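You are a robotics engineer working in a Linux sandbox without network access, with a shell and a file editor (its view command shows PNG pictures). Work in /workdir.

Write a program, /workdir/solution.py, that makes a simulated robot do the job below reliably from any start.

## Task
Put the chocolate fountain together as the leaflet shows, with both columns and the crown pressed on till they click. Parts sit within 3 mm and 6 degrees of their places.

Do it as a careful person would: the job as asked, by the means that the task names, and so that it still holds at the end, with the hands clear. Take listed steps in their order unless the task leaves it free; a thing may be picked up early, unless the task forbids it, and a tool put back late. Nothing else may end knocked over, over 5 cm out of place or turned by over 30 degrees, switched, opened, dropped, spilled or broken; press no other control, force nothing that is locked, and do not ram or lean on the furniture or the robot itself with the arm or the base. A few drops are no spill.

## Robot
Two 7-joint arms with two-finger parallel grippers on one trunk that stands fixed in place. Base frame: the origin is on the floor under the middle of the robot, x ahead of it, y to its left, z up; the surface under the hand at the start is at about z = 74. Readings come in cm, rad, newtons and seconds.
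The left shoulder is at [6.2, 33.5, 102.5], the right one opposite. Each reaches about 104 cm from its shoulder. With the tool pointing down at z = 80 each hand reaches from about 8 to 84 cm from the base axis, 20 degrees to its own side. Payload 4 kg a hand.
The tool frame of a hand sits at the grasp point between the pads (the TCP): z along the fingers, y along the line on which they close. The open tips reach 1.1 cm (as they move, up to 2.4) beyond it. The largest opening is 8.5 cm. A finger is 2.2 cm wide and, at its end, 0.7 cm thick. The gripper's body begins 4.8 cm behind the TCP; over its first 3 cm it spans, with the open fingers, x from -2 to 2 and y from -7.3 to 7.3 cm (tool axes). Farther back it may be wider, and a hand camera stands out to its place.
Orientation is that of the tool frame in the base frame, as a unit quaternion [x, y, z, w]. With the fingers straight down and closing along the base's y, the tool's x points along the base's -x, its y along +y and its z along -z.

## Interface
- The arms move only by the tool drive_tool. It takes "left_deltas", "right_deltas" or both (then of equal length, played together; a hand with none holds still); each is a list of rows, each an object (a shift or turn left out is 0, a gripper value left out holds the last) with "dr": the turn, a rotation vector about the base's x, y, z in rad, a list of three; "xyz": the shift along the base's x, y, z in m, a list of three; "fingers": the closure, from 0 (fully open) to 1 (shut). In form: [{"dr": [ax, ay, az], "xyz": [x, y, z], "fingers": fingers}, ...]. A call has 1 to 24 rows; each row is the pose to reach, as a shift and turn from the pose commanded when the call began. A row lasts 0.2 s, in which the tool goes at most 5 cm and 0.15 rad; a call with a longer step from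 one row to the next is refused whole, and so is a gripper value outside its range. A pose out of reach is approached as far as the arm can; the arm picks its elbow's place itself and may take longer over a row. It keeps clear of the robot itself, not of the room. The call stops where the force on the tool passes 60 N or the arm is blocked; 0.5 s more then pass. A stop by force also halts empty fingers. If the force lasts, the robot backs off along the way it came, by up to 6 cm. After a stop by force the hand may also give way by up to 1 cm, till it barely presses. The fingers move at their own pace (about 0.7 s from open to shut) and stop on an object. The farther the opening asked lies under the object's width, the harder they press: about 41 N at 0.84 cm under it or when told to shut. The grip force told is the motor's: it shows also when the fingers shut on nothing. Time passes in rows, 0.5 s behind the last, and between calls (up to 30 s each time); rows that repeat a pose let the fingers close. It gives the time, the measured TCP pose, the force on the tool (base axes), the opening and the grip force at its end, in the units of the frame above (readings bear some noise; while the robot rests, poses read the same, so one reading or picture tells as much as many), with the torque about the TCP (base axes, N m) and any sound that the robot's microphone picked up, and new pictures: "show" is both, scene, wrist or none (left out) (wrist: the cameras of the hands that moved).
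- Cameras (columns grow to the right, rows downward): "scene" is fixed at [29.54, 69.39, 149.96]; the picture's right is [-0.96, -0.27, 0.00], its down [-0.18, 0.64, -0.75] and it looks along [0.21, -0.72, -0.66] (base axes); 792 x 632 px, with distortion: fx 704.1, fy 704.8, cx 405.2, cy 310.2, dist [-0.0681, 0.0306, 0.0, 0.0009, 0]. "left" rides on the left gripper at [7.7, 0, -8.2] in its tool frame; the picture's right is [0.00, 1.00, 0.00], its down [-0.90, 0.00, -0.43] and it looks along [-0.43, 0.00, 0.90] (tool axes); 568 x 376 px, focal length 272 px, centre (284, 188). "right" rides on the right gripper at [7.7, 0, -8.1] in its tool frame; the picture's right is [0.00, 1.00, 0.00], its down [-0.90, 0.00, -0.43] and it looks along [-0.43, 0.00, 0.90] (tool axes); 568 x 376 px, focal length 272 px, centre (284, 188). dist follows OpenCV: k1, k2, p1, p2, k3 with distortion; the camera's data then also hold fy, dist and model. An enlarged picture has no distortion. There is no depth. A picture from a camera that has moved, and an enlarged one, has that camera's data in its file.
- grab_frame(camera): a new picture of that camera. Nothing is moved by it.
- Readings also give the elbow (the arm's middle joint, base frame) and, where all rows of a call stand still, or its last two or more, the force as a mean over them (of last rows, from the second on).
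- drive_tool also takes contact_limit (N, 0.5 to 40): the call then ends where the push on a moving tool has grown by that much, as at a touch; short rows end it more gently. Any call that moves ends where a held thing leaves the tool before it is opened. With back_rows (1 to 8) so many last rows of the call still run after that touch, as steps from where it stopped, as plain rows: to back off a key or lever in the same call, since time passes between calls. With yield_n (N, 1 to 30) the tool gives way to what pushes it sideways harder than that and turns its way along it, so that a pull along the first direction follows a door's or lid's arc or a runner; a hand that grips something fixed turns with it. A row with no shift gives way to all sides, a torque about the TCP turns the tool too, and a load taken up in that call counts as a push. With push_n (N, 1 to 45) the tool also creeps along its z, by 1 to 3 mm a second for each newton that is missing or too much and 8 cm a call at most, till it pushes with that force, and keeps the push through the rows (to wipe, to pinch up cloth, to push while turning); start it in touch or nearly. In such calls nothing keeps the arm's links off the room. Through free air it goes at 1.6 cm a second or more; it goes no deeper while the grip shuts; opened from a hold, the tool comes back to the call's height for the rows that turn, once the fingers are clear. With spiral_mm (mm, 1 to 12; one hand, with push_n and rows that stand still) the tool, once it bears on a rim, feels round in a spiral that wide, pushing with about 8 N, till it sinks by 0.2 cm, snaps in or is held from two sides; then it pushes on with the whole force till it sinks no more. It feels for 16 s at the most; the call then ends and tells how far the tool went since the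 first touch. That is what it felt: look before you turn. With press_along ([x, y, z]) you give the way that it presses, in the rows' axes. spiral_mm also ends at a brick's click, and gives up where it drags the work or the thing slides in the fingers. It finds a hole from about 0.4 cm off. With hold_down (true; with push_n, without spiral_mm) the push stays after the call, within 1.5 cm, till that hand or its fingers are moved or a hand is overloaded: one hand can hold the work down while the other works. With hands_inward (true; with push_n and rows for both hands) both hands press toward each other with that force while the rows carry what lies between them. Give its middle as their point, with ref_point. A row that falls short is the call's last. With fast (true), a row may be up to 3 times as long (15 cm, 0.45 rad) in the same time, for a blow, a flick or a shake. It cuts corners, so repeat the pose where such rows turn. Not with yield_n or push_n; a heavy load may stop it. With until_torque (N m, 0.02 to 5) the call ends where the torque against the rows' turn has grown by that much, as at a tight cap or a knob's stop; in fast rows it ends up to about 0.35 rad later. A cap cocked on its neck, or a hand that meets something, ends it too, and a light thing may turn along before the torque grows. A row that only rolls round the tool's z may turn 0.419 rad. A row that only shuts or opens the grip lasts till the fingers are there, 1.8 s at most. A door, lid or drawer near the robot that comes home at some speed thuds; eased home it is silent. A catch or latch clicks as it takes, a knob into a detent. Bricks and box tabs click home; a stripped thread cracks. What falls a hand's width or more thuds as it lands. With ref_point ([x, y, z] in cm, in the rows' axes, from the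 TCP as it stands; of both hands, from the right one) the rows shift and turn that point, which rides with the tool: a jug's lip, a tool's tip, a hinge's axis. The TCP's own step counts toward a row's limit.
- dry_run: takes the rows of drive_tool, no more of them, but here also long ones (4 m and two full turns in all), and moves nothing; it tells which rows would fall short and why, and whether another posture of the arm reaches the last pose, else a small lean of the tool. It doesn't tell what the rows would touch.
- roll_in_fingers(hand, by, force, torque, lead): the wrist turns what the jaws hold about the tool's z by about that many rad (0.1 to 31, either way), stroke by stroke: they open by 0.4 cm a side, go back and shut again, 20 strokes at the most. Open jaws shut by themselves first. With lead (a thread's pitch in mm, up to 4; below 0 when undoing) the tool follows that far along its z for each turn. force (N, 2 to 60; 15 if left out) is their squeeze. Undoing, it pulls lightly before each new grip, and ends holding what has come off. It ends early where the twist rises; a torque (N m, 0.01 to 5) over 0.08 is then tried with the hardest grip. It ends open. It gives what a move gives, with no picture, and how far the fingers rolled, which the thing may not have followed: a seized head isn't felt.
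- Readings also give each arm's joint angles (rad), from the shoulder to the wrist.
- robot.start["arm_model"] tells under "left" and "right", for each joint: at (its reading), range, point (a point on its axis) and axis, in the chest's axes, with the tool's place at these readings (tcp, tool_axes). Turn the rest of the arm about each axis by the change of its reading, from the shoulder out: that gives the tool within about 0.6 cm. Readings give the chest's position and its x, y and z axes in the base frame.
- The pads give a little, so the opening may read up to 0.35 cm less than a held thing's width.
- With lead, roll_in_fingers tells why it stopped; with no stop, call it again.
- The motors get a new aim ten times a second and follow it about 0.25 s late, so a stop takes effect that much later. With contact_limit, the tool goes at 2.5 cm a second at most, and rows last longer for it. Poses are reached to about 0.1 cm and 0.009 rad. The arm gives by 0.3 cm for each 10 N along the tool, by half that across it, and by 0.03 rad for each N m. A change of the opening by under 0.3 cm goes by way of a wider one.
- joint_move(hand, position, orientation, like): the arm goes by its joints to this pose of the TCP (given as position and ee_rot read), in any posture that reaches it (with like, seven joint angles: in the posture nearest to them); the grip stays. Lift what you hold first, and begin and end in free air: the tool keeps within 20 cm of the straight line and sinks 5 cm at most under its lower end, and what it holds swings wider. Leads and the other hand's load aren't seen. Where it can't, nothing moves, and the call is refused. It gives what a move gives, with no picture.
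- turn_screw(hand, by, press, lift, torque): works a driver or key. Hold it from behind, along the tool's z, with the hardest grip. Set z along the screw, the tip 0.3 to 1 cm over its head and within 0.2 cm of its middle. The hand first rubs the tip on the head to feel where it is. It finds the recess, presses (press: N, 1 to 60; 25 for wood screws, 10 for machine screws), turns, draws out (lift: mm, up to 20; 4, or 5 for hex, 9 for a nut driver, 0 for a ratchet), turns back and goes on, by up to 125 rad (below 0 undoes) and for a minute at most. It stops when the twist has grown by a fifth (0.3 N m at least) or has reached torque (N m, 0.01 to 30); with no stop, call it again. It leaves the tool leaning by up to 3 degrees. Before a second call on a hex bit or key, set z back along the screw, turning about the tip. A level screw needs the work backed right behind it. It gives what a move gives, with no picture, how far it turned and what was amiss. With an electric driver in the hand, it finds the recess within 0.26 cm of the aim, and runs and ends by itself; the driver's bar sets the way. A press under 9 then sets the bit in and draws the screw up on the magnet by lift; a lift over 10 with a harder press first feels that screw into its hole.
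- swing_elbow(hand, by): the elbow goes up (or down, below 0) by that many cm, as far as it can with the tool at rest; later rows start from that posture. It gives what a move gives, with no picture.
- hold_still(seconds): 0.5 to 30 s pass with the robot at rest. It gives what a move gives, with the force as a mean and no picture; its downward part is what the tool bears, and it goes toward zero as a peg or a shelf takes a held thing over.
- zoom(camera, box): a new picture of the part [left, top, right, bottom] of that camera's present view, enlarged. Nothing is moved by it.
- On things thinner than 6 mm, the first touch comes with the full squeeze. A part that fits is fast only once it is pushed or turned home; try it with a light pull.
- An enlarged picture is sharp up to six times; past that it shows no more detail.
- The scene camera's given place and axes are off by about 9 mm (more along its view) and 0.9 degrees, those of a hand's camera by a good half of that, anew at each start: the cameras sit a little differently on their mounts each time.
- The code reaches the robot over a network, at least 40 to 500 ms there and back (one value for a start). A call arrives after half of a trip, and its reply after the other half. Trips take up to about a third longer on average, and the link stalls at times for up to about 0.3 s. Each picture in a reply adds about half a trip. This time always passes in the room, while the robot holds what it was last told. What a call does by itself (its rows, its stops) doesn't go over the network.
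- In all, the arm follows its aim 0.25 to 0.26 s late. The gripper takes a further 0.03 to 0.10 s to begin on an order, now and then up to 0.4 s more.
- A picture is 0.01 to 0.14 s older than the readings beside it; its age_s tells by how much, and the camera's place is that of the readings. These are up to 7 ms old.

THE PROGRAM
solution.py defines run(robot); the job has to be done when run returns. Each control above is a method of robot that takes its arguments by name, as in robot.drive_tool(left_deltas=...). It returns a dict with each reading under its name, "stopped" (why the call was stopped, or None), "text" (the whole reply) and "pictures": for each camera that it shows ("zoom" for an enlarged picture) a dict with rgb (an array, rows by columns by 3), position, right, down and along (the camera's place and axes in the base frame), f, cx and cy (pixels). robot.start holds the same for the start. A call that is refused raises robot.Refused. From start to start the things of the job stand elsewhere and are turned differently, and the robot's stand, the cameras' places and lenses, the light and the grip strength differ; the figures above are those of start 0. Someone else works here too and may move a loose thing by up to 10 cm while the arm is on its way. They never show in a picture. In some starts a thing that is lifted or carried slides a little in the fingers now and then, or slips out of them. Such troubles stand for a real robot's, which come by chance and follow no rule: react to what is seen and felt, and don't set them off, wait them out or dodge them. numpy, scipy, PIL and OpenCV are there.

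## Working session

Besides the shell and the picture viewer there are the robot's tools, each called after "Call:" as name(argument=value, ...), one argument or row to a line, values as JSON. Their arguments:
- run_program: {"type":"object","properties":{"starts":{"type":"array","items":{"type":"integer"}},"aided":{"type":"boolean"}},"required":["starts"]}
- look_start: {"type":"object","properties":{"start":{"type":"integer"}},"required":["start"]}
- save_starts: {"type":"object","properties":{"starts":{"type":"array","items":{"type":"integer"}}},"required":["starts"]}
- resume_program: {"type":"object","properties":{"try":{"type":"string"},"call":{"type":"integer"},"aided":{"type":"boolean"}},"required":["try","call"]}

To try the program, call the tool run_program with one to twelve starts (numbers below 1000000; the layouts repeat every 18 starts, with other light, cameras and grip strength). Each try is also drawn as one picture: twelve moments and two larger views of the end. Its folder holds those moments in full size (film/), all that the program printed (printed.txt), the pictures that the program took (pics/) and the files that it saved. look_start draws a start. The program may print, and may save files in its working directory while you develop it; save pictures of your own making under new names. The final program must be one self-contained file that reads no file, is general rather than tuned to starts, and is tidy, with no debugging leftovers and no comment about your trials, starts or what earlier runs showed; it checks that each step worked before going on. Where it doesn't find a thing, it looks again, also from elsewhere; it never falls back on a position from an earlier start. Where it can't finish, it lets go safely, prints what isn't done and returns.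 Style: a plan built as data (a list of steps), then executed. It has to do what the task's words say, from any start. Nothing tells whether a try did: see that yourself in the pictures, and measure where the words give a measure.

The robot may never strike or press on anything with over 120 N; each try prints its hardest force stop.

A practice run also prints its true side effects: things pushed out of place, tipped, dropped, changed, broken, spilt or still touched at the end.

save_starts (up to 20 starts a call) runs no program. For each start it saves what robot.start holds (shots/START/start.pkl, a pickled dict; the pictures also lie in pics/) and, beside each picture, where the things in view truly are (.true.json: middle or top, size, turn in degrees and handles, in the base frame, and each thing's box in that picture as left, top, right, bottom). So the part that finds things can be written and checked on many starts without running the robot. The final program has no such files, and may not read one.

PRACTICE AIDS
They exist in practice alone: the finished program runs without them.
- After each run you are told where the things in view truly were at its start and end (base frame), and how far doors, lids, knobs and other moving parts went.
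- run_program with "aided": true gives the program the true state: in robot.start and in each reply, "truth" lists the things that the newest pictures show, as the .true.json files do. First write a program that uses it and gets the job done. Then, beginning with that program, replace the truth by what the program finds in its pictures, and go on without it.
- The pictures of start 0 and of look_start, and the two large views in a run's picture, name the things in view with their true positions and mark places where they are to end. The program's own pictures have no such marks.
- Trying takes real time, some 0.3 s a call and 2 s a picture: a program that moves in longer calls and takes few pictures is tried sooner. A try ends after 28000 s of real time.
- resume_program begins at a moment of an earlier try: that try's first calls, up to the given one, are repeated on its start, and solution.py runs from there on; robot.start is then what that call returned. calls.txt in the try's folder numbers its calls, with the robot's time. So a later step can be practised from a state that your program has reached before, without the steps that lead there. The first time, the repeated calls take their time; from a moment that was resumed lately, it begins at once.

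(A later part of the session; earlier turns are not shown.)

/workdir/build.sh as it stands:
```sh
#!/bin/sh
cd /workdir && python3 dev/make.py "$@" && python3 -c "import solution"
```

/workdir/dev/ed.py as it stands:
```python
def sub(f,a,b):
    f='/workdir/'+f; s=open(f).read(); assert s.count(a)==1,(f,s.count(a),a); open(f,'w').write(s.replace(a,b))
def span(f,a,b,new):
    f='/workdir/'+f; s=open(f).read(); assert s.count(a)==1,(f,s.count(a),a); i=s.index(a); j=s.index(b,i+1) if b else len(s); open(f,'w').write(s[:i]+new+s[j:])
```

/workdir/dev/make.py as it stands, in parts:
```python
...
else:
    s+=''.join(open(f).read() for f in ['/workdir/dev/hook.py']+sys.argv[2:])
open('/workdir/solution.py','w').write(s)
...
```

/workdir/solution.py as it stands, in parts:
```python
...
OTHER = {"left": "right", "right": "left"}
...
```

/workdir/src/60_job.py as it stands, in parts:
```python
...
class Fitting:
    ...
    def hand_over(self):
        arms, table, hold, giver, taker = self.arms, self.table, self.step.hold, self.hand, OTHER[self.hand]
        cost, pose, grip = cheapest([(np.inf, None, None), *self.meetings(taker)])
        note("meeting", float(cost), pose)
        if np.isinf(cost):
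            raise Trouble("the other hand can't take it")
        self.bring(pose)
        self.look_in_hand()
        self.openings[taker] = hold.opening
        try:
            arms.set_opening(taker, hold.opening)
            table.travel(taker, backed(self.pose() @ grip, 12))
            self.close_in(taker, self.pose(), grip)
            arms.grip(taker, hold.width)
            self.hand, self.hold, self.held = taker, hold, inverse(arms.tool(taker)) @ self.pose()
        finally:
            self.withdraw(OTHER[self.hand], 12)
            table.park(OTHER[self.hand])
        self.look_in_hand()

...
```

View /workdir/v/leaf.png

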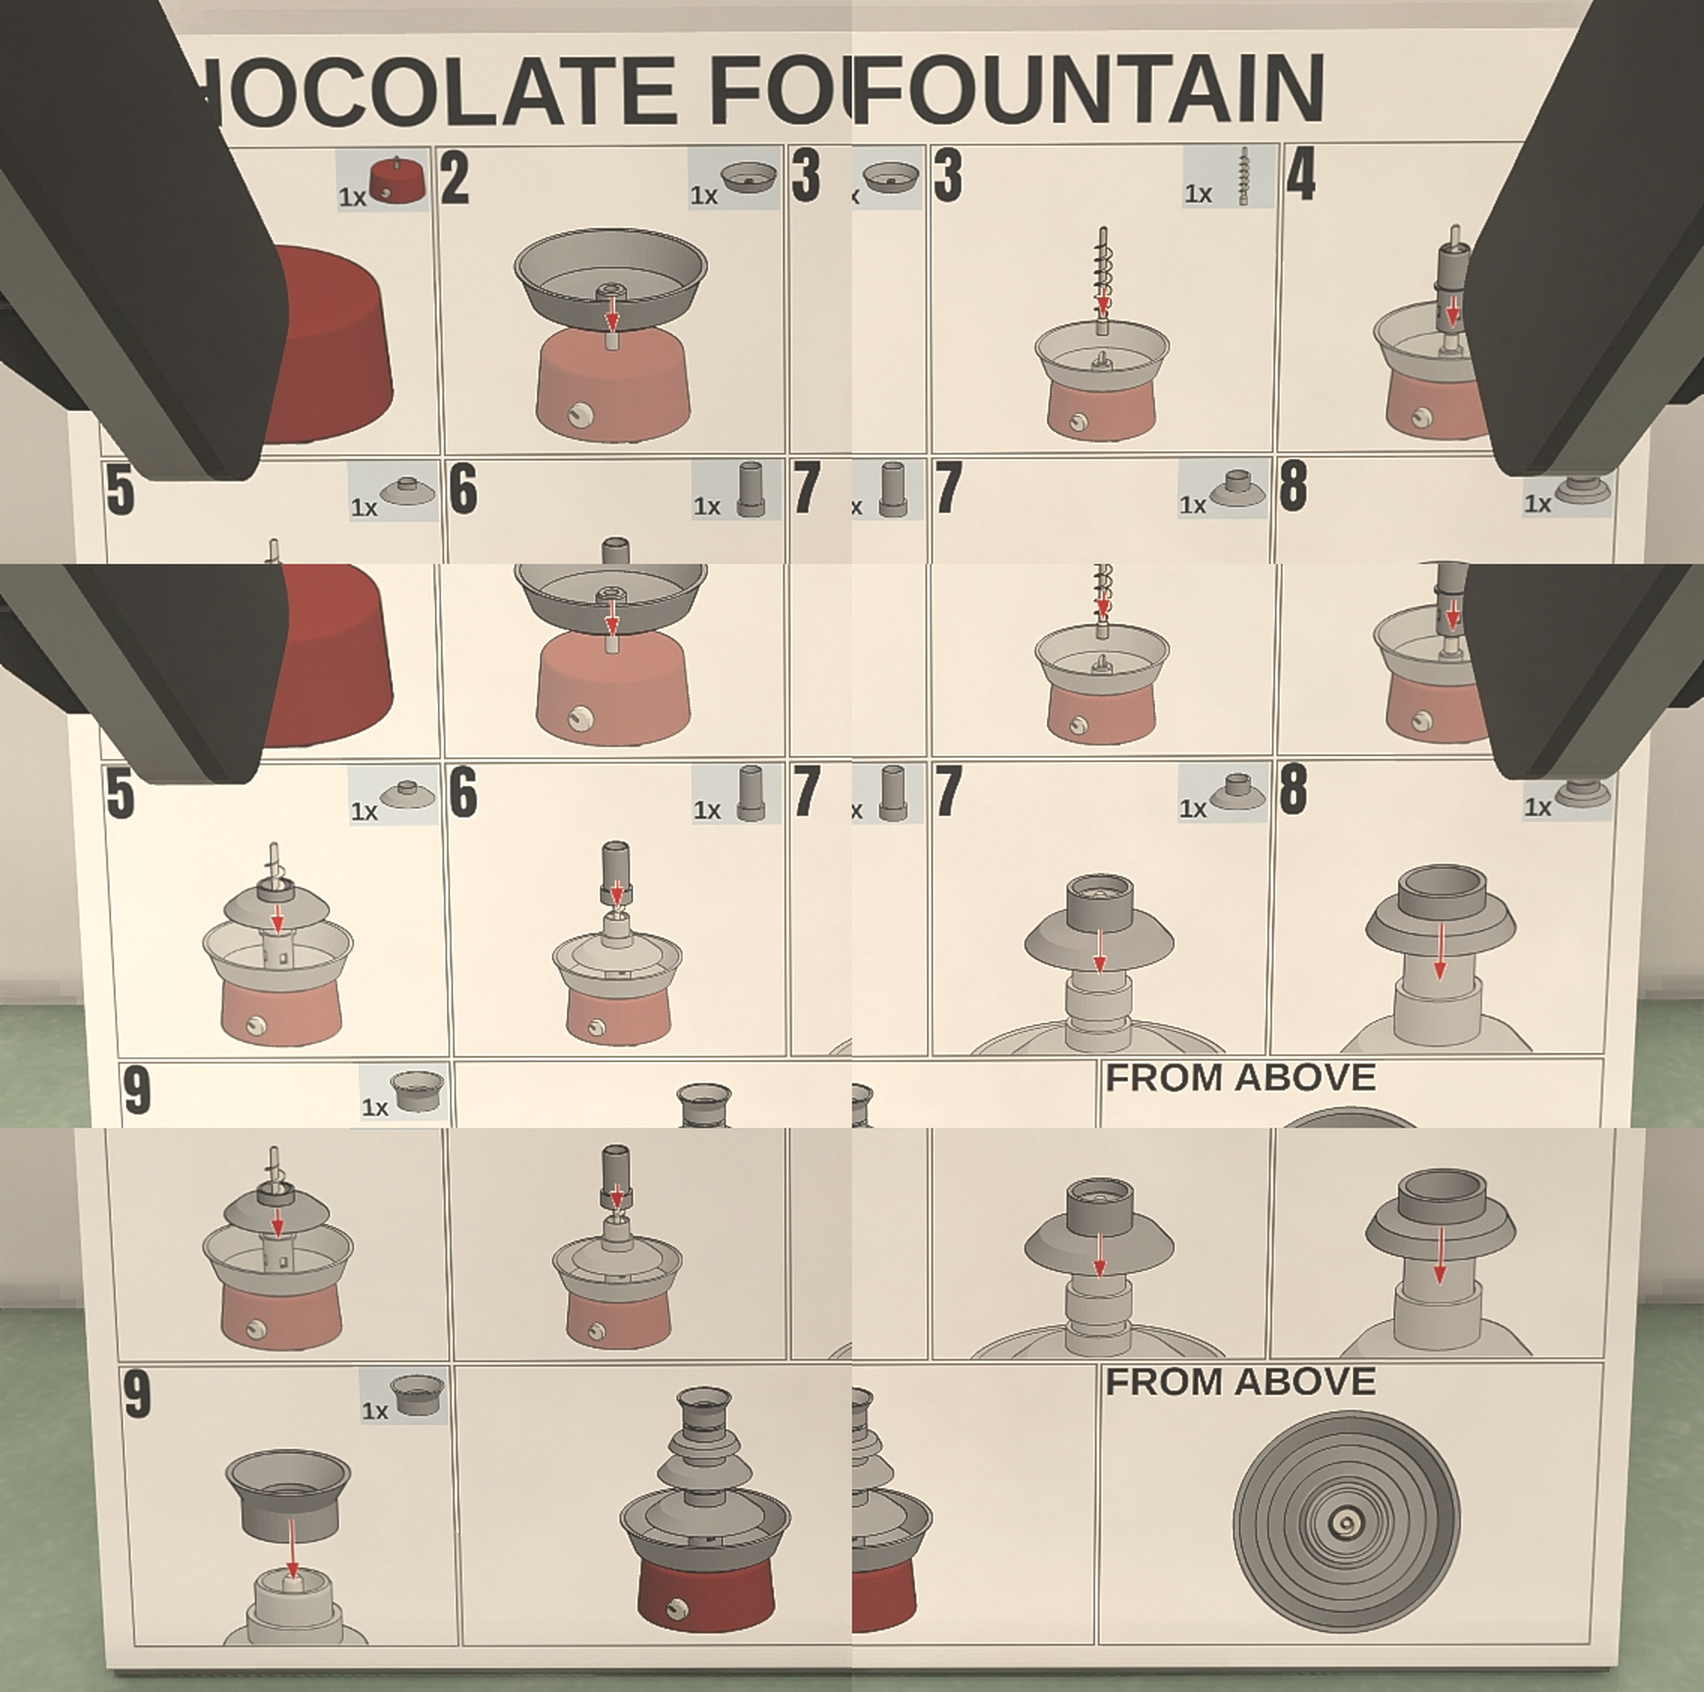

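Call:
run_program(
  starts=[106,107,108,109,110,111,112,113,114,115,116,117],
)

```text
start 106: the program ran to its end; ended at 887 s after 510 calls; force stops 0; side effects: none; picture: runs/037_start106/film.png
truly, at the start (base frame, cm): fountain base middle [66.2, 13.6, 79.1], turned 155.0 degrees; fountain basin middle [66.4, 35.9, 76.0], turned -86.0 degrees; fountain auger middle [48.6, 23.2, 82.7], turned -93.0 degrees; large fountain tier middle [67.5, -7.5, 75.6], turned 84.0 degrees; middle fountain tier middle [50.6, -20.5, 76.0], turned 47.0 degrees; small fountain tier middle [54.2, -2.8, 75.2], turned -68.0 degrees; lower fountain column middle [45.1, 14.2, 78.7], turned 108.0 degrees; upper fountain column middle [46.1, 35.5, 77.9], turned 45.0 degrees; fountain crown middle [74.8, -25.0, 75.3], turned -12.0 degrees; peg stand middle [48.6, 23.2, 75.4], turned -93.0 degrees
truly, at the end (base frame, cm): fountain base middle [66.2, 13.6, 79.1], turned 155.0 degrees; fountain basin middle [66.1, 13.3, 83.0], turned -43.0 degrees; fountain auger middle [66.1, 13.3, 90.2], turned -116.0 degrees; large fountain tier middle [66.1, 13.3, 86.8], turned 97.0 degrees; middle fountain tier middle [66.1, 13.2, 92.0], turned 122.0 degrees; small fountain tier middle [66.0, 13.2, 94.4], turned -82.0 degrees; lower fountain column middle [66.1, 13.3, 86.2], turned 79.0 degrees; upper fountain column middle [66.1, 13.3, 93.3], turned 92.0 degrees; fountain crown middle [66.1, 13.3, 97.3], turned 45.0 degrees; toadstool lock pin middle [59.8, -62.1, 77.0], turned -90.0 degrees; toadstool biscuit middle [58.7, 69.5, 77.9], turned -90.0 degrees; short fir biscuit middle [63.7, 69.5, 78.7], turned -90.0 degrees; wafer roll middle [53.7, 69.5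, 76.3], turned -90.0 degrees; pin block middle [59.8, -62.1, 75.7], turned -90.0 degrees; pointed fir biscuit middle [68.7, 69.5, 79.5], turned -90.0 degrees; short biscuit rack middle [61.2, 69.5, 75.0], turned -90.0 degrees
auger: it doesn't sit square on the spindle
A joint has popped open and has to be pressed again.
The fountain is together.

start 107: the program ran to its end; ended at 911 s after 492 calls; force stops 0; side effects: none; picture: runs/037_start107/film.png
truly, at the start (base frame, cm): fountain base middle [65.9, -7.8, 79.1], turned -59.0 degrees; fountain basin middle [68.3, 13.9, 76.0], turned -89.0 degrees; fountain auger middle [50.7, 6.5, 82.7], turned -90.0 degrees; large fountain tier middle [66.0, -26.5, 75.6], turned -98.0 degrees; middle fountain tier middle [51.0, -41.2, 76.0], turned -109.0 degrees; small fountain tier middle [47.7, -17.6, 75.2], turned 37.0 degrees; lower fountain column middle [54.9, 18.8, 78.7], turned 21.0 degrees; upper fountain column middle [43.3, -6.5, 77.9], turned 165.0 degrees; fountain crown middle [77.3, -44.5, 75.3], turned -168.0 degrees; peg stand middle [50.7, 6.5, 75.4], turned -90.0 degrees
truly, at the end (base frame, cm): fountain base middle [65.9, -7.8, 79.1], turned -59.0 degrees; fountain basin middle [66.1, -7.6, 83.0], turned -52.0 degrees; fountain auger middle [66.0, -7.6, 90.2], turned -148.0 degrees; large fountain tier middle [66.2, -7.6, 86.8], turned -135.0 degrees; middle fountain tier middle [66.1, -7.6, 92.0], turned -156.0 degrees; small fountain tier middle [66.1, -7.6, 94.4], turned 98.0 degrees; lower fountain column middle [66.1, -7.6, 86.2], turned -50.0 degrees; upper fountain column middle [66.1, -7.6, 93.3], turned 145.0 degrees; fountain crown middle [66.1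, -7.6, 97.3], turned -178.0 degrees; toadstool biscuit middle [58.7, 49.5, 77.9], turned -90.0 degrees; wafer roll middle [53.7, 49.5, 76.3], turned -90.0 degrees; short fir biscuit middle [63.7, 49.5, 78.7], turned -90.0 degrees; gingerbread roof panel middle [52.7, 64.8, 75.1], turned -90.0 degrees; pointed fir biscuit middle [68.7, 49.5, 79.5], turned -90.0 degrees; short biscuit rack middle [61.2, 49.5, 75.0], turned -90.0 degrees; toadstool lock pin middle [59.8, -82.1, 77.0], turned -90.0 degrees
lower column: it slipped out of the fingers
A joint has popped open and has to be pressed again.
The fountain is together.

start 108: the program ran to its end; ended at 944 s after 508 calls; force stops 0; side effects: none; picture: runs/037_start108/film.png
truly, at the start (base frame, cm): fountain base middle [65.1, -10.8, 79.1], turned -45.0 degrees; fountain basin middle [65.7, 11.1, 76.0], turned -88.0 degrees; fountain auger middle [48.7, 4.1, 82.7], turned -102.0 degrees; large fountain tier middle [69.5, -32.5, 75.6], turned 89.0 degrees; middle fountain tier middle [54.4, -36.0, 76.0], turned -100.0 degrees; small fountain tier middle [47.7, -18.4, 75.2], turned -130.0 degrees; lower fountain column middle [45.9, 20.4, 78.7], turned -171.0 degrees; upper fountain column middle [52.4, 31.8, 77.9], turned -158.0 degrees; fountain crown middle [74.5, -45.0, 75.3], turned 79.0 degrees; peg stand middle [48.7, 4.1, 75.4], turned -102.0 degrees
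truly, at the end (base frame, cm): fountain base middle [65.1, -10.8, 79.1], turned -45.0 degrees; fountain basin middle [65.3, -10.6, 83.0], turned -53.0 degrees; fountain auger middle [65.3, -10.7, 90.2], turned -135.0 degrees; large fountain tier middle [65.3, -10.6, 86.8], turned 112.0 degrees; middle fountain tier middle [65.2, -10.7, 92.0], turned -151.0 degrees; small fountain tier middle [65.3, -10.6, 94.4], turned -65.0 degrees; lower fountain column middle [65.3, -10.6, 86.2], turned 121.0 degrees; upper fountain column middle [65.3, -10.6, 93.3], turned 122.0 degrees; fountain crown middle [65.3, -10.6, 97.3], turned 80.0 degrees; toadstool biscuit middle [58.7, 49.5, 77.9], turned -90.0 degrees; wafer roll middle [53.7, 49.5, 76.3], turned -90.0 degrees; short fir biscuit middle [63.7, 49.5, 78.7], turned -90.0 degrees; pointed fir biscuit middle [68.7, 49.5, 79.5], turned -90.0 degrees; short biscuit rack middle [61.2, 49.5, 75.0], turned -90.0 degrees; toadstool lock pin middle [59.8, -82.1, 77.0], turned -90.0 degrees
A joint has popped open and has to be pressed again.
A joint has popped open and has to be pressed again.
The fountain is together.

start 109: the program ran to its end; ended at 1112 s after 633 calls; force stops 0; side effects: none; picture: runs/037_start109/film.png
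truly, at the start (base frame, cm): fountain base middle [66.9, -2.2, 79.1], turned 163.0 degrees; fountain basin middle [66.8, 20.0, 76.0], turned -98.0 degrees; fountain auger middle [49.1, 8.8, 82.7], turned -76.0 degrees; large fountain tier middle [68.7, -25.3, 75.6], turned -110.0 degrees; middle fountain tier middle [50.2, -29.6, 76.0], turned 154.0 degrees; small fountain tier middle [48.5, -16.1, 75.2], turned 60.0 degrees; lower fountain column middle [47.1, 20.9, 78.7], turned 3.0 degrees; upper fountain column middle [57.7, 33.8, 77.9], turned 1.0 degrees; fountain crown middle [69.5, -40.9, 75.3], turned 97.0 degrees; peg stand middle [49.1, 8.8, 75.4], turned -76.0 degrees
truly, at the end (base frame, cm): fountain base middle [66.9, -2.2, 79.1], turned 163.0 degrees; fountain basin middle [66.8, -2.4, 83.0], turned -121.0 degrees; fountain auger middle [66.8, -2.5, 90.2], turned -107.0 degrees; large fountain tier middle [66.9, -2.5, 86.8], turned -79.0 degrees; middle fountain tier middle [66.8, -2.5, 92.0], turned -128.0 degrees; small fountain tier middle [66.8, -2.5, 94.4], turned 123.0 degrees; lower fountain column middle [66.8, -2.4, 86.2], turned -56.0 degrees; upper fountain column middle [66.8, -2.4, 93.3], turned 22.0 degrees; fountain crown middle [66.8, -2.4, 97.3], turned 92.0 degrees; toadstool biscuit middle [58.7, 54.5, 77.9], turned -90.0 degrees; short fir biscuit middle [63.7, 54.5, 78.7], turned -90.0 degrees; wafer roll middle [53.7, 54.5, 76.3], turned -90.0 degrees; pointed fir biscuit middle [68.7, 54.5, 79.5], turned -90.0 degrees; toadstool lock pin middle [59.8, -77.1, 77.0], turned -90.0 degrees; short biscuit rack middle [61.2, 54.5, 75.0], turned -90.0 degrees; gingerbread roof panel middle [52.7, 69.8, 75.1], turned -90.0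 degrees
large tier: it slipped out of the fingers
A joint has popped open and has to be pressed again.
A joint has popped open and has to be pressed again.
A joint has popped open and has to be pressed again.
The fountain is together.

start 110: the program ran to its end; ended at 1014 s after 529 calls; force stops 0; side effects: none; picture: runs/037_start110/film.png
truly, at the start (base frame, cm): fountain base middle [61.8, 5.0, 79.1], turned 82.0 degrees; fountain basin middle [64.8, 30.3, 76.0], turned -89.0 degrees; fountain auger middle [48.4, 19.4, 82.7], turned -88.0 degrees; large fountain tier middle [68.2, -12.6, 75.6], turned -78.0 degrees; middle fountain tier middle [52.2, -19.1, 76.0], turned -90.0 degrees; small fountain tier middle [47.4, 1.8, 75.2], turned 89.0 degrees; lower fountain column middle [44.4, 38.2, 78.7], turned -133.0 degrees; upper fountain column middle [57.0, 46.0, 77.9], turned 47.0 degrees; fountain crown middle [67.7, -30.9, 75.3], turned 52.0 degrees; peg stand middle [48.4, 19.4, 75.4], turned -88.0 degrees
truly, at the end (base frame, cm): fountain base middle [61.8, 5.0, 79.1], turned 82.0 degrees; fountain basin middle [61.6, 5.1, 83.0], turned -26.0 degrees; fountain auger middle [61.5, 5.0, 90.2], turned -96.0 degrees; large fountain tier middle [61.7, 5.1, 86.8], turned -108.0 degrees; middle fountain tier middle [61.5, 5.0, 92.0], turned -21.0 degrees; small fountain tier middle [61.6, 5.0, 94.4], turned 125.0 degrees; lower fountain column middle [61.6, 5.1, 86.2], turned -81.0 degrees; upper fountain column middle [61.6, 5.1, 93.3], turned 59.0 degrees; fountain crown middle [61.6, 5.1, 97.3], turned 109.0 degrees; toadstool biscuit middle [58.7, 64.5, 77.9], turned -90.0 degrees; toadstool lock pin middle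 [59.8, -67.1, 77.0], turned -90.0 degrees; wafer roll middle [53.7, 64.5, 76.3], turned -90.0 degrees; short fir biscuit middle [63.7, 64.5, 78.7], turned -90.0 degrees; pointed fir biscuit middle [68.7, 64.5, 79.5], turned -90.0 degrees; pin block middle [59.8, -67.1, 75.7], turned -90.0 degrees; short biscuit rack middle [61.2, 64.5, 75.0], turned -90.0 degrees
basin: the basin isn't where it was
basin: the basin isn't where it was
A joint has popped open and has to be pressed again.
A joint has popped open and has to be pressed again.
The fountain is together.

start 111: the program ran to its end; ended at 869 s after 469 calls; force stops 0; side effects: none; picture: runs/037_start111/film.png
truly, at the start (base frame, cm): fountain base middle [61.4, 4.6, 79.1], turned -75.0 degrees; fountain basin middle [66.8, 28.7, 76.0], turned -175.0 degrees; fountain auger middle [50.8, 21.7, 82.7], turned -89.0 degrees; large fountain tier middle [67.1, -17.1, 75.6], turned -91.0 degrees; middle fountain tier middle [60.4, -32.6, 76.0], turned 179.0 degrees; small fountain tier middle [50.3, -19.2, 75.2], turned 146.0 degrees; lower fountain column middle [47.6, 44.7, 78.7], turned 166.0 degrees; upper fountain column middle [45.8, -1.7, 77.9], turned 5.0 degrees; fountain crown middle [73.3, -30.1, 75.3], turned -38.0 degrees; peg stand middle [50.8, 21.7, 75.4], turned -89.0 degrees
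truly, at the end (base frame, cm): fountain base middle [61.4, 4.6, 79.1], turned -75.0 degrees; fountain basin middle [61.6, 4.6, 83.0], turned -137.0 degrees; fountain auger middle [61.7, 4.7, 90.2], turned -78.0 degrees; large fountain tier middle [61.7, 4.6, 86.8], turned -59.0 degrees; middle fountain tier middle [61.6, 4.6, 92.0], turned -110.0 degrees; small fountain tier middle [61.6, 4.6, 94.4], turned -141.0 degrees; lower fountain column middle [61.6, 4.6, 86.2], turned -157.0 degrees; upper fountain column middle [61.6, 4.6, 93.3], turned -10.0 degrees; fountain crown middle [61.6, 4.6, 97.3], turned 13.0 degrees; toadstool biscuit middle [58.7, 64.5, 77.9], turned -90.0 degrees; toadstool lock pin middle [59.8, -67.1, 77.0], turned -90.0 degrees; wafer roll middle [53.7, 64.5, 76.3], turned -90.0 degrees; short fir biscuit middle [63.7, 64.5, 78.7], turned -90.0 degrees; pointed fir biscuit middle [68.7, 64.5, 79.5], turned -90.0 degrees; pin block middle [59.8, -67.1, 75.7], turned -90.0 degrees; short biscuit rack middle [61.2, 64.5, 75.0], turned -90.0 degrees
A joint has popped open and has to be pressed again.
The fountain is together.

start 112: the program ran to its end; ended at 898 s after 507 calls; force stops 0; side effects: none; picture: runs/037_start112/film.png
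truly, at the start (base frame, cm): fountain base middle [63.0, -1.0, 79.1], turned 167.0 degrees; fountain basin middle [62.2, 18.5, 76.0], turned -90.0 degrees; fountain auger middle [41.7, 12.7, 82.7], turned -95.0 degrees; large fountain tier middle [56.8, -20.6, 75.6], turned -175.0 degrees; middle fountain tier middle [51.1, -37.1, 76.0], turned 139.0 degrees; small fountain tier middle [43.7, -7.5, 75.2], turned -102.0 degrees; lower fountain column middle [44.4, 21.5, 78.7], turned 49.0 degrees; upper fountain column middle [47.9, 34.9, 77.9], turned 111.0 degrees; fountain crown middle [67.5, -32.8, 75.3], turned -161.0 degrees; peg stand middle [41.7, 12.7, 75.4], turned -95.0 degrees; fountain leaflet middle [83.6, -3.0, 87.3], turned -90.0 degrees; toadstool biscuit middle [53.7, 54.5, 77.9], turned -90.0 degrees
truly, at the end (base frame, cm): fountain base middle [63.0, -1.0, 79.1], turned 167.0 degrees; fountain basin middle [62.9, -1.2, 83.0], turned -121.0 degrees; fountain auger middle [63.0, -1.3, 90.2], turned -101.0 degrees; large fountain tier middle [63.0, -1.3, 86.8], turned -128.0 degrees; middle fountain tier middle [62.9, -1.2, 92.0], turned 90.0 degrees; small fountain tier middle [63.0, -1.2, 94.4], turned -128.0 degrees; lower fountain column middle [62.9, -1.2, 86.2], turned -10.0 degrees; upper fountain column middle [62.9, -1.2, 93.3], turned 145.0 degrees; fountain crown middle [62.9, -1.2, 97.3], turned -108.0 degrees; toadstool biscuit middle [53.7, 54.5, 77.9], turned -90.0 degrees; short fir biscuit middle [58.7, 54.5, 78.7], turned -90.0 degrees; pointed fir biscuit middle [63.7, 54.5, 79.5], turned -90.0 degrees; wafer roll middle [48.7, 54.5, 76.3], turned -90.0 degrees; toadstool lock pin middle [54.8, -77.1, 77.0], turned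 -90.0 degrees; short biscuit rack middle [56.2, 54.5, 75.0], turned -90.0 degrees; gingerbread roof panel middle [47.7, 69.8, 75.1], turned -90.0 degrees
A joint has popped open and has to be pressed again.
The fountain is together.

start 113: the program ran to its end; ended at 854 s after 434 calls; force stops 0; side effects: none; picture: runs/037_start113/film.png
truly, at the start (base frame, cm): fountain base middle [65.7, -1.2, 79.1], turned 107.0 degrees; fountain basin middle [81.5, 28.1, 76.0], turned -93.0 degrees; fountain auger middle [65.1, 26.5, 82.7], turned -80.0 degrees; large fountain tier middle [84.9, -14.4, 75.6], turned -95.0 degrees; middle fountain tier middle [67.3, -19.1, 76.0], turned -87.0 degrees; small fountain tier middle [84.5, 3.8, 75.2], turned -129.0 degrees; lower fountain column middle [59.5, 35.3, 78.7], turned 94.0 degrees; upper fountain column middle [74.5, 47.5, 77.9], turned 55.0 degrees; fountain crown middle [70.6, -34.0, 75.3], turned 62.0 degrees; peg stand middle [65.1, 26.5, 75.4], turned -80.0 degrees
truly, at the end (base frame, cm): fountain base middle [65.7, -1.2, 79.1], turned 107.0 degrees; fountain basin middle [65.5, -1.4, 83.0], turned -108.0 degrees; fountain auger middle [65.5, -1.3, 90.2], turned -75.0 degrees; large fountain tier middle [65.4, -1.3, 86.8], turned -95.0 degrees; middle fountain tier middle [65.5, -1.3, 92.0], turned -115.0 degrees; small fountain tier middle [65.5, -1.3, 94.4], turned -84.0 degrees; lower fountain column middle [65.5, -1.4, 86.2], turned 111.0 degrees; upper fountain column middle [65.5, -1.4, 93.3], turned 53.0 degrees; fountain crown middle [65.5, -1.4, 97.3], turned 124.0 degrees
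basin: the basin isn't where it was
The fountain is together.

start 114: the program ran to its end; ended at 1001 s after 606 calls; force stops 0; side effects: none; picture: runs/037_start114/film.png
truly, at the start (base frame, cm): fountain base middle [62.9, 12.2, 79.1], turned -82.0 degrees; fountain basin middle [66.6, 35.5, 76.0], turned -86.0 degrees; fountain auger middle [48.8, 30.5, 82.7], turned -97.0 degrees; large fountain tier middle [67.8, -6.9, 75.6], turned -108.0 degrees; middle fountain tier middle [61.4, -23.1, 76.0], turned 3.0 degrees; small fountain tier middle [48.9, -5.0, 75.2], turned 3.0 degrees; lower fountain column middle [47.8, 22.0, 78.7], turned 122.0 degrees; upper fountain column middle [46.5, 45.2, 77.9], turned 37.0 degrees; fountain crown middle [74.7, -26.7, 75.3], turned 54.0 degrees; peg stand middle [48.8, 30.5, 75.4], turned -97.0 degrees
truly, at the end (base frame, cm): fountain base middle [62.9, 12.2, 79.1], turned -82.0 degrees; fountain basin middle [63.2, 12.2, 83.0], turned -44.0 degrees; fountain auger middle [63.2, 12.2, 90.2], turned -85.0 degrees; large fountain tier middle [63.3, 12.2, 86.8], turned -101.0 degrees; middle fountain tier middle [63.2, 12.3, 92.0], turned 68.0 degrees; small fountain tier middle [63.2, 12.2, 94.4], turned -6.0 degrees; lower fountain column middle [63.2, 12.2, 86.2], turned 83.0 degrees; upper fountain column middle [63.2, 12.2, 93.3], turned 72.0 degrees; fountain crown middle [63.2, 12.2, 97.3], turned 106.0 degrees; toadstool lock pin middle [59.8, -62.1, 77.0], turned -90.0 degrees; toadstool biscuit middle [58.7, 69.5, 77.9], turned -90.0 degrees; wafer roll middle [53.7, 69.5, 76.3], turned -90.0 degrees; short fir biscuit middle [63.7, 69.5, 78.7], turned -90.0 degrees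; pin block middle [59.8, -62.1, 75.7], turned -90.0 degrees; pointed fir biscuit middle [68.7, 69.5, 79.5], turned -90.0 degrees; short biscuit rack middle [61.2, 69.5, 75.0], turned -90.0 degrees
auger: it doesn't sit square on the spindle
A joint has popped open and has to be pressed again.
A joint has popped open and has to be pressed again.
A joint has popped open and has to be pressed again.
The fountain is together.

start 115: the program ran to its end; ended at 1457 s after 653 calls; force stops 0; side effects: none; picture: runs/037_start115/film.png
truly, at the start (base frame, cm): fountain base middle [47.7, -2.0, 79.1], turned -87.0 degrees; fountain basin middle [52.1, 22.3, 76.0], turned -93.0 degrees; fountain auger middle [31.3, 13.1, 82.7], turned -91.0 degrees; large fountain tier middle [51.9, -22.7, 75.6], turned 87.0 degrees; middle fountain tier middle [35.0, -29.6, 76.0], turned -135.0 degrees; small fountain tier middle [27.6, 2.2, 75.2], turned -138.0 degrees; lower fountain column middle [38.4, 42.4, 78.7], turned 45.0 degrees; upper fountain column middle [34.8, 25.8, 77.9], turned 5.0 degrees; fountain crown middle [66.2, -32.8, 75.3], turned -14.0 degrees; peg stand middle [31.3, 13.1, 75.4], turned -91.0 degrees; fountain leaflet middle [73.1, 2.5, 87.3], turned -90.0 degrees
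truly, at the end (base frame, cm): fountain base middle [47.7, -2.0, 79.1], turned -87.0 degrees; fountain basin middle [47.9, -2.0, 83.0], turned -152.0 degrees; fountain auger middle [47.9, -1.9, 90.2], turned 178.0 degrees; large fountain tier middle [48.0, -2.0, 86.8], turned 22.0 degrees; middle fountain tier middle [47.9, -2.0, 92.0], turned -24.0 degrees; small fountain tier middle [47.9, -2.0, 94.4], turned -83.0 degrees; lower fountain column middle [47.9, -2.0, 86.2], turned 90.0 degrees; upper fountain column middle [47.9, -2.0, 93.3], turned -91.0 degrees; fountain crown middle [47.9, -2.0, 97.3], turned 45.0 degrees; pointed fir biscuit middle [53.7, 54.5, 79.5], turned -90.0 degrees; short fir biscuit middle [48.7, 54.5, 78.7], turned -90.0 degrees; toadstool biscuit middle [43.7, 54.5, 77.9], turned -90.0 degrees; wafer roll middle [38.7, 54.5, 76.3], turned -90.0 degrees; short biscuit rack middle [46.2, 54.5, 75.0], turned -90.0 degrees; toadstool lock pin middle [44.8, -77.1, 77.0], turned -90.0 degrees; gingerbread roof panel middle [53.7, 69.8, 75.1], turned -90.0 degrees
large tier: it slipped out of the fingers
large tier: it slipped out of the fingers
A joint has popped open and has to be pressed again.
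A joint has popped open and has to be pressed again.
A joint has popped open and has to be pressed again.
The fountain is together.

start 116: the program ran to its end; ended at 1114 s after 604 calls; force stops 0; side effects: none; picture: runs/037_start116/film.png
truly, at the start (base frame, cm): fountain base middle [58.2, -7.2, 79.1], turned -176.0 degrees; fountain basin middle [60.7, 18.3, 76.0], turned 86.0 degrees; fountain auger middle [42.6, 5.9, 82.7], turned -95.0 degrees; large fountain tier middle [59.9, -31.6, 75.6], turned 136.0 degrees; middle fountain tier middle [42.0, -32.0, 76.0], turned -136.0 degrees; small fountain tier middle [41.1, -7.0, 75.2], turned -24.0 degrees; lower fountain column middle [41.7, 16.0, 78.7], turned 28.0 degrees; upper fountain column middle [46.2, 28.2, 77.9], turned 78.0 degrees; fountain crown middle [54.4, -45.9, 75.3], turned 27.0 degrees; peg stand middle [42.6, 5.9, 75.4], turned -95.0 degrees; fountain leaflet middle [82.3, -16.3, 87.3], turned -87.0 degrees
truly, at the end (base frame, cm): fountain base middle [58.2, -7.2, 79.1], turned -176.0 degrees; fountain basin middle [58.3, -7.4, 83.0], turned 48.0 degrees; fountain auger middle [58.2, -7.4, 90.2], turned -84.0 degrees; large fountain tier middle [58.4, -7.4, 86.8], turned 180.0 degrees; middle fountain tier middle [58.3, -7.4, 92.0], turned -53.0 degrees; small fountain tier middle [58.3, -7.5, 94.4], turned -54.0 degrees; lower fountain column middle [58.3, -7.4, 86.2], turned 8.0 degrees; upper fountain column middle [58.3, -7.4, 93.3], turned -11.0 degrees; fountain crown middle [58.3, -7.4, 97.3], turned 5.0 degrees; toadstool biscuit middle [53.7, 49.5, 77.9], turned -90.0 degrees; short fir biscuit middle [58.7, 49.5, 78.7], turned -90.0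 degrees; pointed fir biscuit middle [63.7, 49.5, 79.5], turned -90.0 degrees; wafer roll middle [48.7, 49.5, 76.3], turned -90.0 degrees; gingerbread roof panel middle [47.7, 64.8, 75.1], turned -90.0 degrees; short biscuit rack middle [56.2, 49.5, 75.0], turned -90.0 degrees; gingerbread roof panel middle [63.7, 64.8, 75.1], turned -90.0 degrees
basin: the basin isn't where it was
A joint has popped open and has to be pressed again.
A joint has popped open and has to be pressed again.
A joint has popped open and has to be pressed again.
The fountain is together.

start 117: the program ran to its end; ended at 1195 s after 645 calls; force stops 0; side effects: none; picture: runs/037_start117/film.png
truly, at the start (base frame, cm): fountain base middle [54.8, 3.9, 79.1], turned 77.0 degrees; fountain basin middle [57.7, 29.4, 76.0], turned -168.0 degrees; fountain auger middle [36.8, 5.0, 82.7], turned -88.0 degrees; large fountain tier middle [56.2, -24.4, 75.6], turned -85.0 degrees; middle fountain tier middle [43.9, -40.5, 76.0], turned -7.0 degrees; small fountain tier middle [39.4, -25.6, 75.2], turned 16.0 degrees; lower fountain column middle [37.8, -8.6, 78.7], turned 41.0 degrees; upper fountain column middle [32.5, 24.3, 77.9], turned -43.0 degrees; fountain crown middle [68.4, -38.5, 75.3], turned 60.0 degrees; peg stand middle [36.8, 5.0, 75.4], turned -88.0 degrees; fountain leaflet middle [77.9, -6.0, 87.3], turned -88.0 degrees
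truly, at the end (base frame, cm): fountain base middle [54.8, 3.9, 79.1], turned 77.0 degrees; fountain basin middle [54.6, 3.9, 83.0], turned 141.0 degrees; fountain auger middle [54.6, 3.9, 90.2], turned -106.0 degrees; large fountain tier middle [54.6, 4.0, 86.8], turned -24.0 degrees; middle fountain tier middle [54.6, 3.9, 92.0], turned 97.0 degrees; small fountain tier middle [54.5, 3.9, 94.4], turned 115.0 degrees; lower fountain column middle [54.6, 3.9, 86.2], turned 49.0 degrees; upper fountain column middle [54.6, 3.9, 93.3], turned -135.0 degrees; fountain crown middle [54.6, 3.9, 97.3], turned 57.0 degrees; short fir biscuit middle [53.7, 54.5, 78.7], turned -90.0 degrees; toadstool biscuit middle [48.7, 54.5, 77.9], turned -90.0 degrees; pointed fir biscuit middle [58.7, 54.5, 79.5], turned -90.0 degrees; wafer roll middle [43.7, 54.5, 76.3], turned -90.0 degrees; short biscuit rack middle [51.2, 54.5, 75.0], turned -90.0 degrees; toadstool lock pin middle [49.8, -77.1, 77.0], turned -90.0 degrees; gingerbread roof panel middle [58.7, 69.8, 75.1], turned -90.0 degrees
A joint has popped open and has to be pressed again.
A joint has popped open and has to be pressed again.
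A joint has popped open and has to be pressed again.
A joint has popped open and has to be pressed again.
The fountain is together.
```

View /workdir/runs/037_start115/film.png

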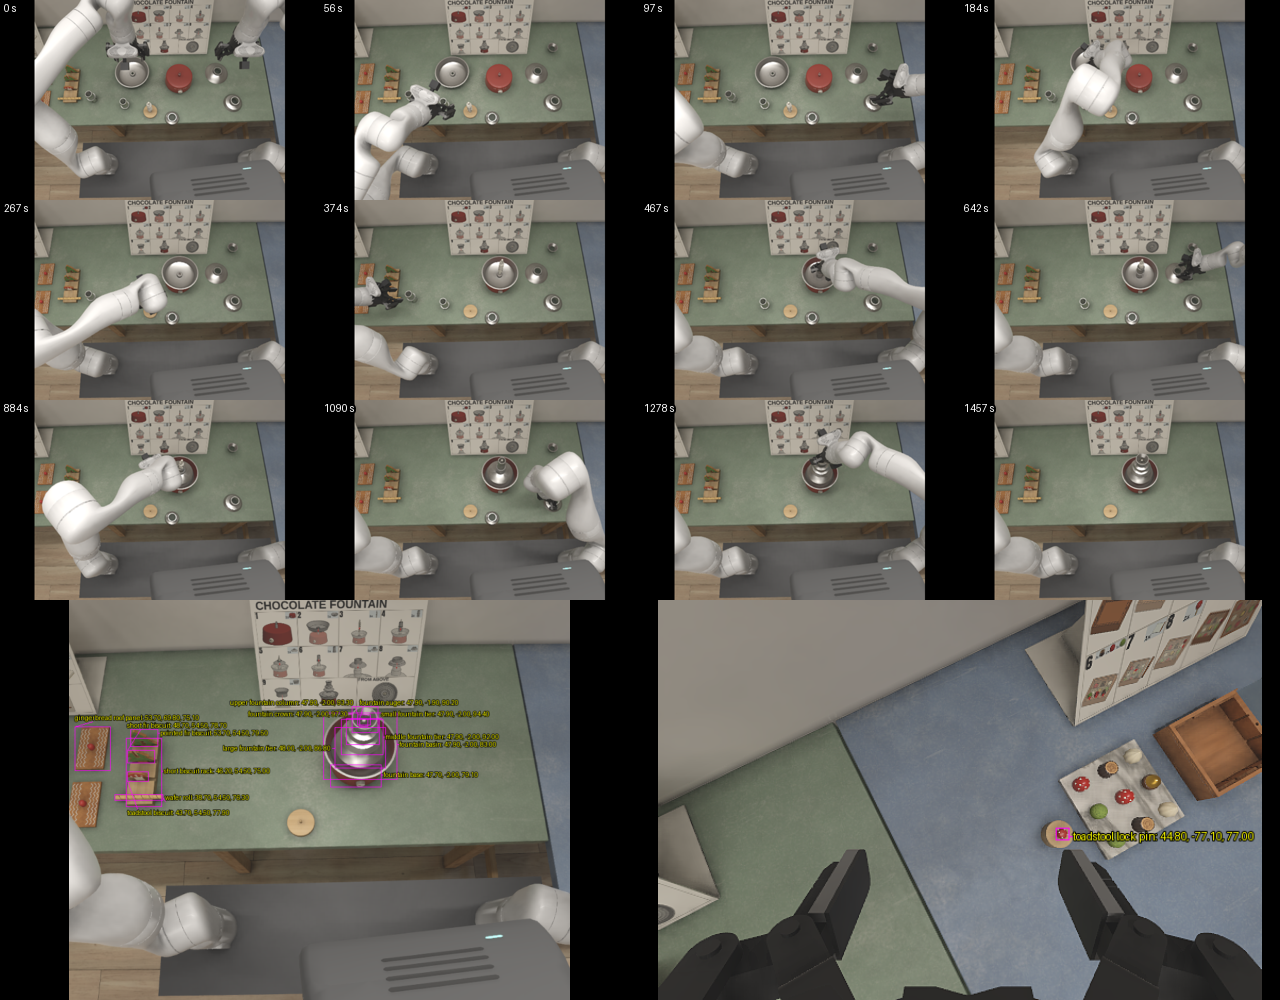

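```bash
cd /workdir && cp solution.py final_v1.py && grep -n "print(\|open(\|truth\|note(\|TODO\|pickle\|json" solution.py; python3 - <<'E'
import ast,re,collections
s=open('/workdir/solution.py').read(); t=ast.parse(s)
words=collections.Counter(re.findall(r'[A-Za-z_]\w*',s))
names=set()
for n in ast.walk(t):
    if isinstance(n,(ast.FunctionDef,ast.ClassDef)): names.add(n.name)
    elif isinstance(n,ast.Name) and isinstance(n.ctx,ast.Store): names.add(n.id)
    elif isinstance(n,ast.alias): names.add(n.asname or n.name)
    elif isinstance(n,ast.Attribute) and isinstance(n.ctx,ast.Store): names.add(n.attr)
print('used once:',[n for n in names if words[n]<2])
for f in ast.walk(t):
    if isinstance(f,ast.FunctionDef):
        st={n.id for n in ast.walk(f) if isinstance(n,ast.Name) and isinstance(n.ctx,ast.Store)}|{a.arg for a in f.args.args}
        ld={n.id for n in ast.walk(f) if isinstance(n,ast.Name) and isinstance(n.ctx,ast.Load)}
        u=st-ld-{'_','self'}
        if u: print(f.name,u)
E
```

```text
764:            print("A joint has popped open and has to be pressed again.")
1689:            print(report)
1703:    print(f"Not done: {', '.join(left_over)}." if left_over else "The fountain is together.")
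used once: []
hand_over {'giver'}
```

```bash
cd /workdir && python3 - <<'E'
import sys; sys.path.insert(0,'/workdir/dev')
from ed import *
sub('src/60_job.py','''        arms, table, hold, giver, taker = self.arms, self.table, self.step.hold, self.hand, OTHER[self.hand]
''','''        arms, table, hold, taker = self.arms, self.table, self.step.hold, OTHER[self.hand]
''')
E
./build.sh final; diff final_v1.py solution.py
```

```text
1703 lines
1487c1487
<         arms, table, hold, giver, taker = self.arms, self.table, self.step.hold, self.hand, OTHER[self.hand]
---
>         arms, table, hold, taker = self.arms, self.table, self.step.hold, OTHER[self.hand]
```

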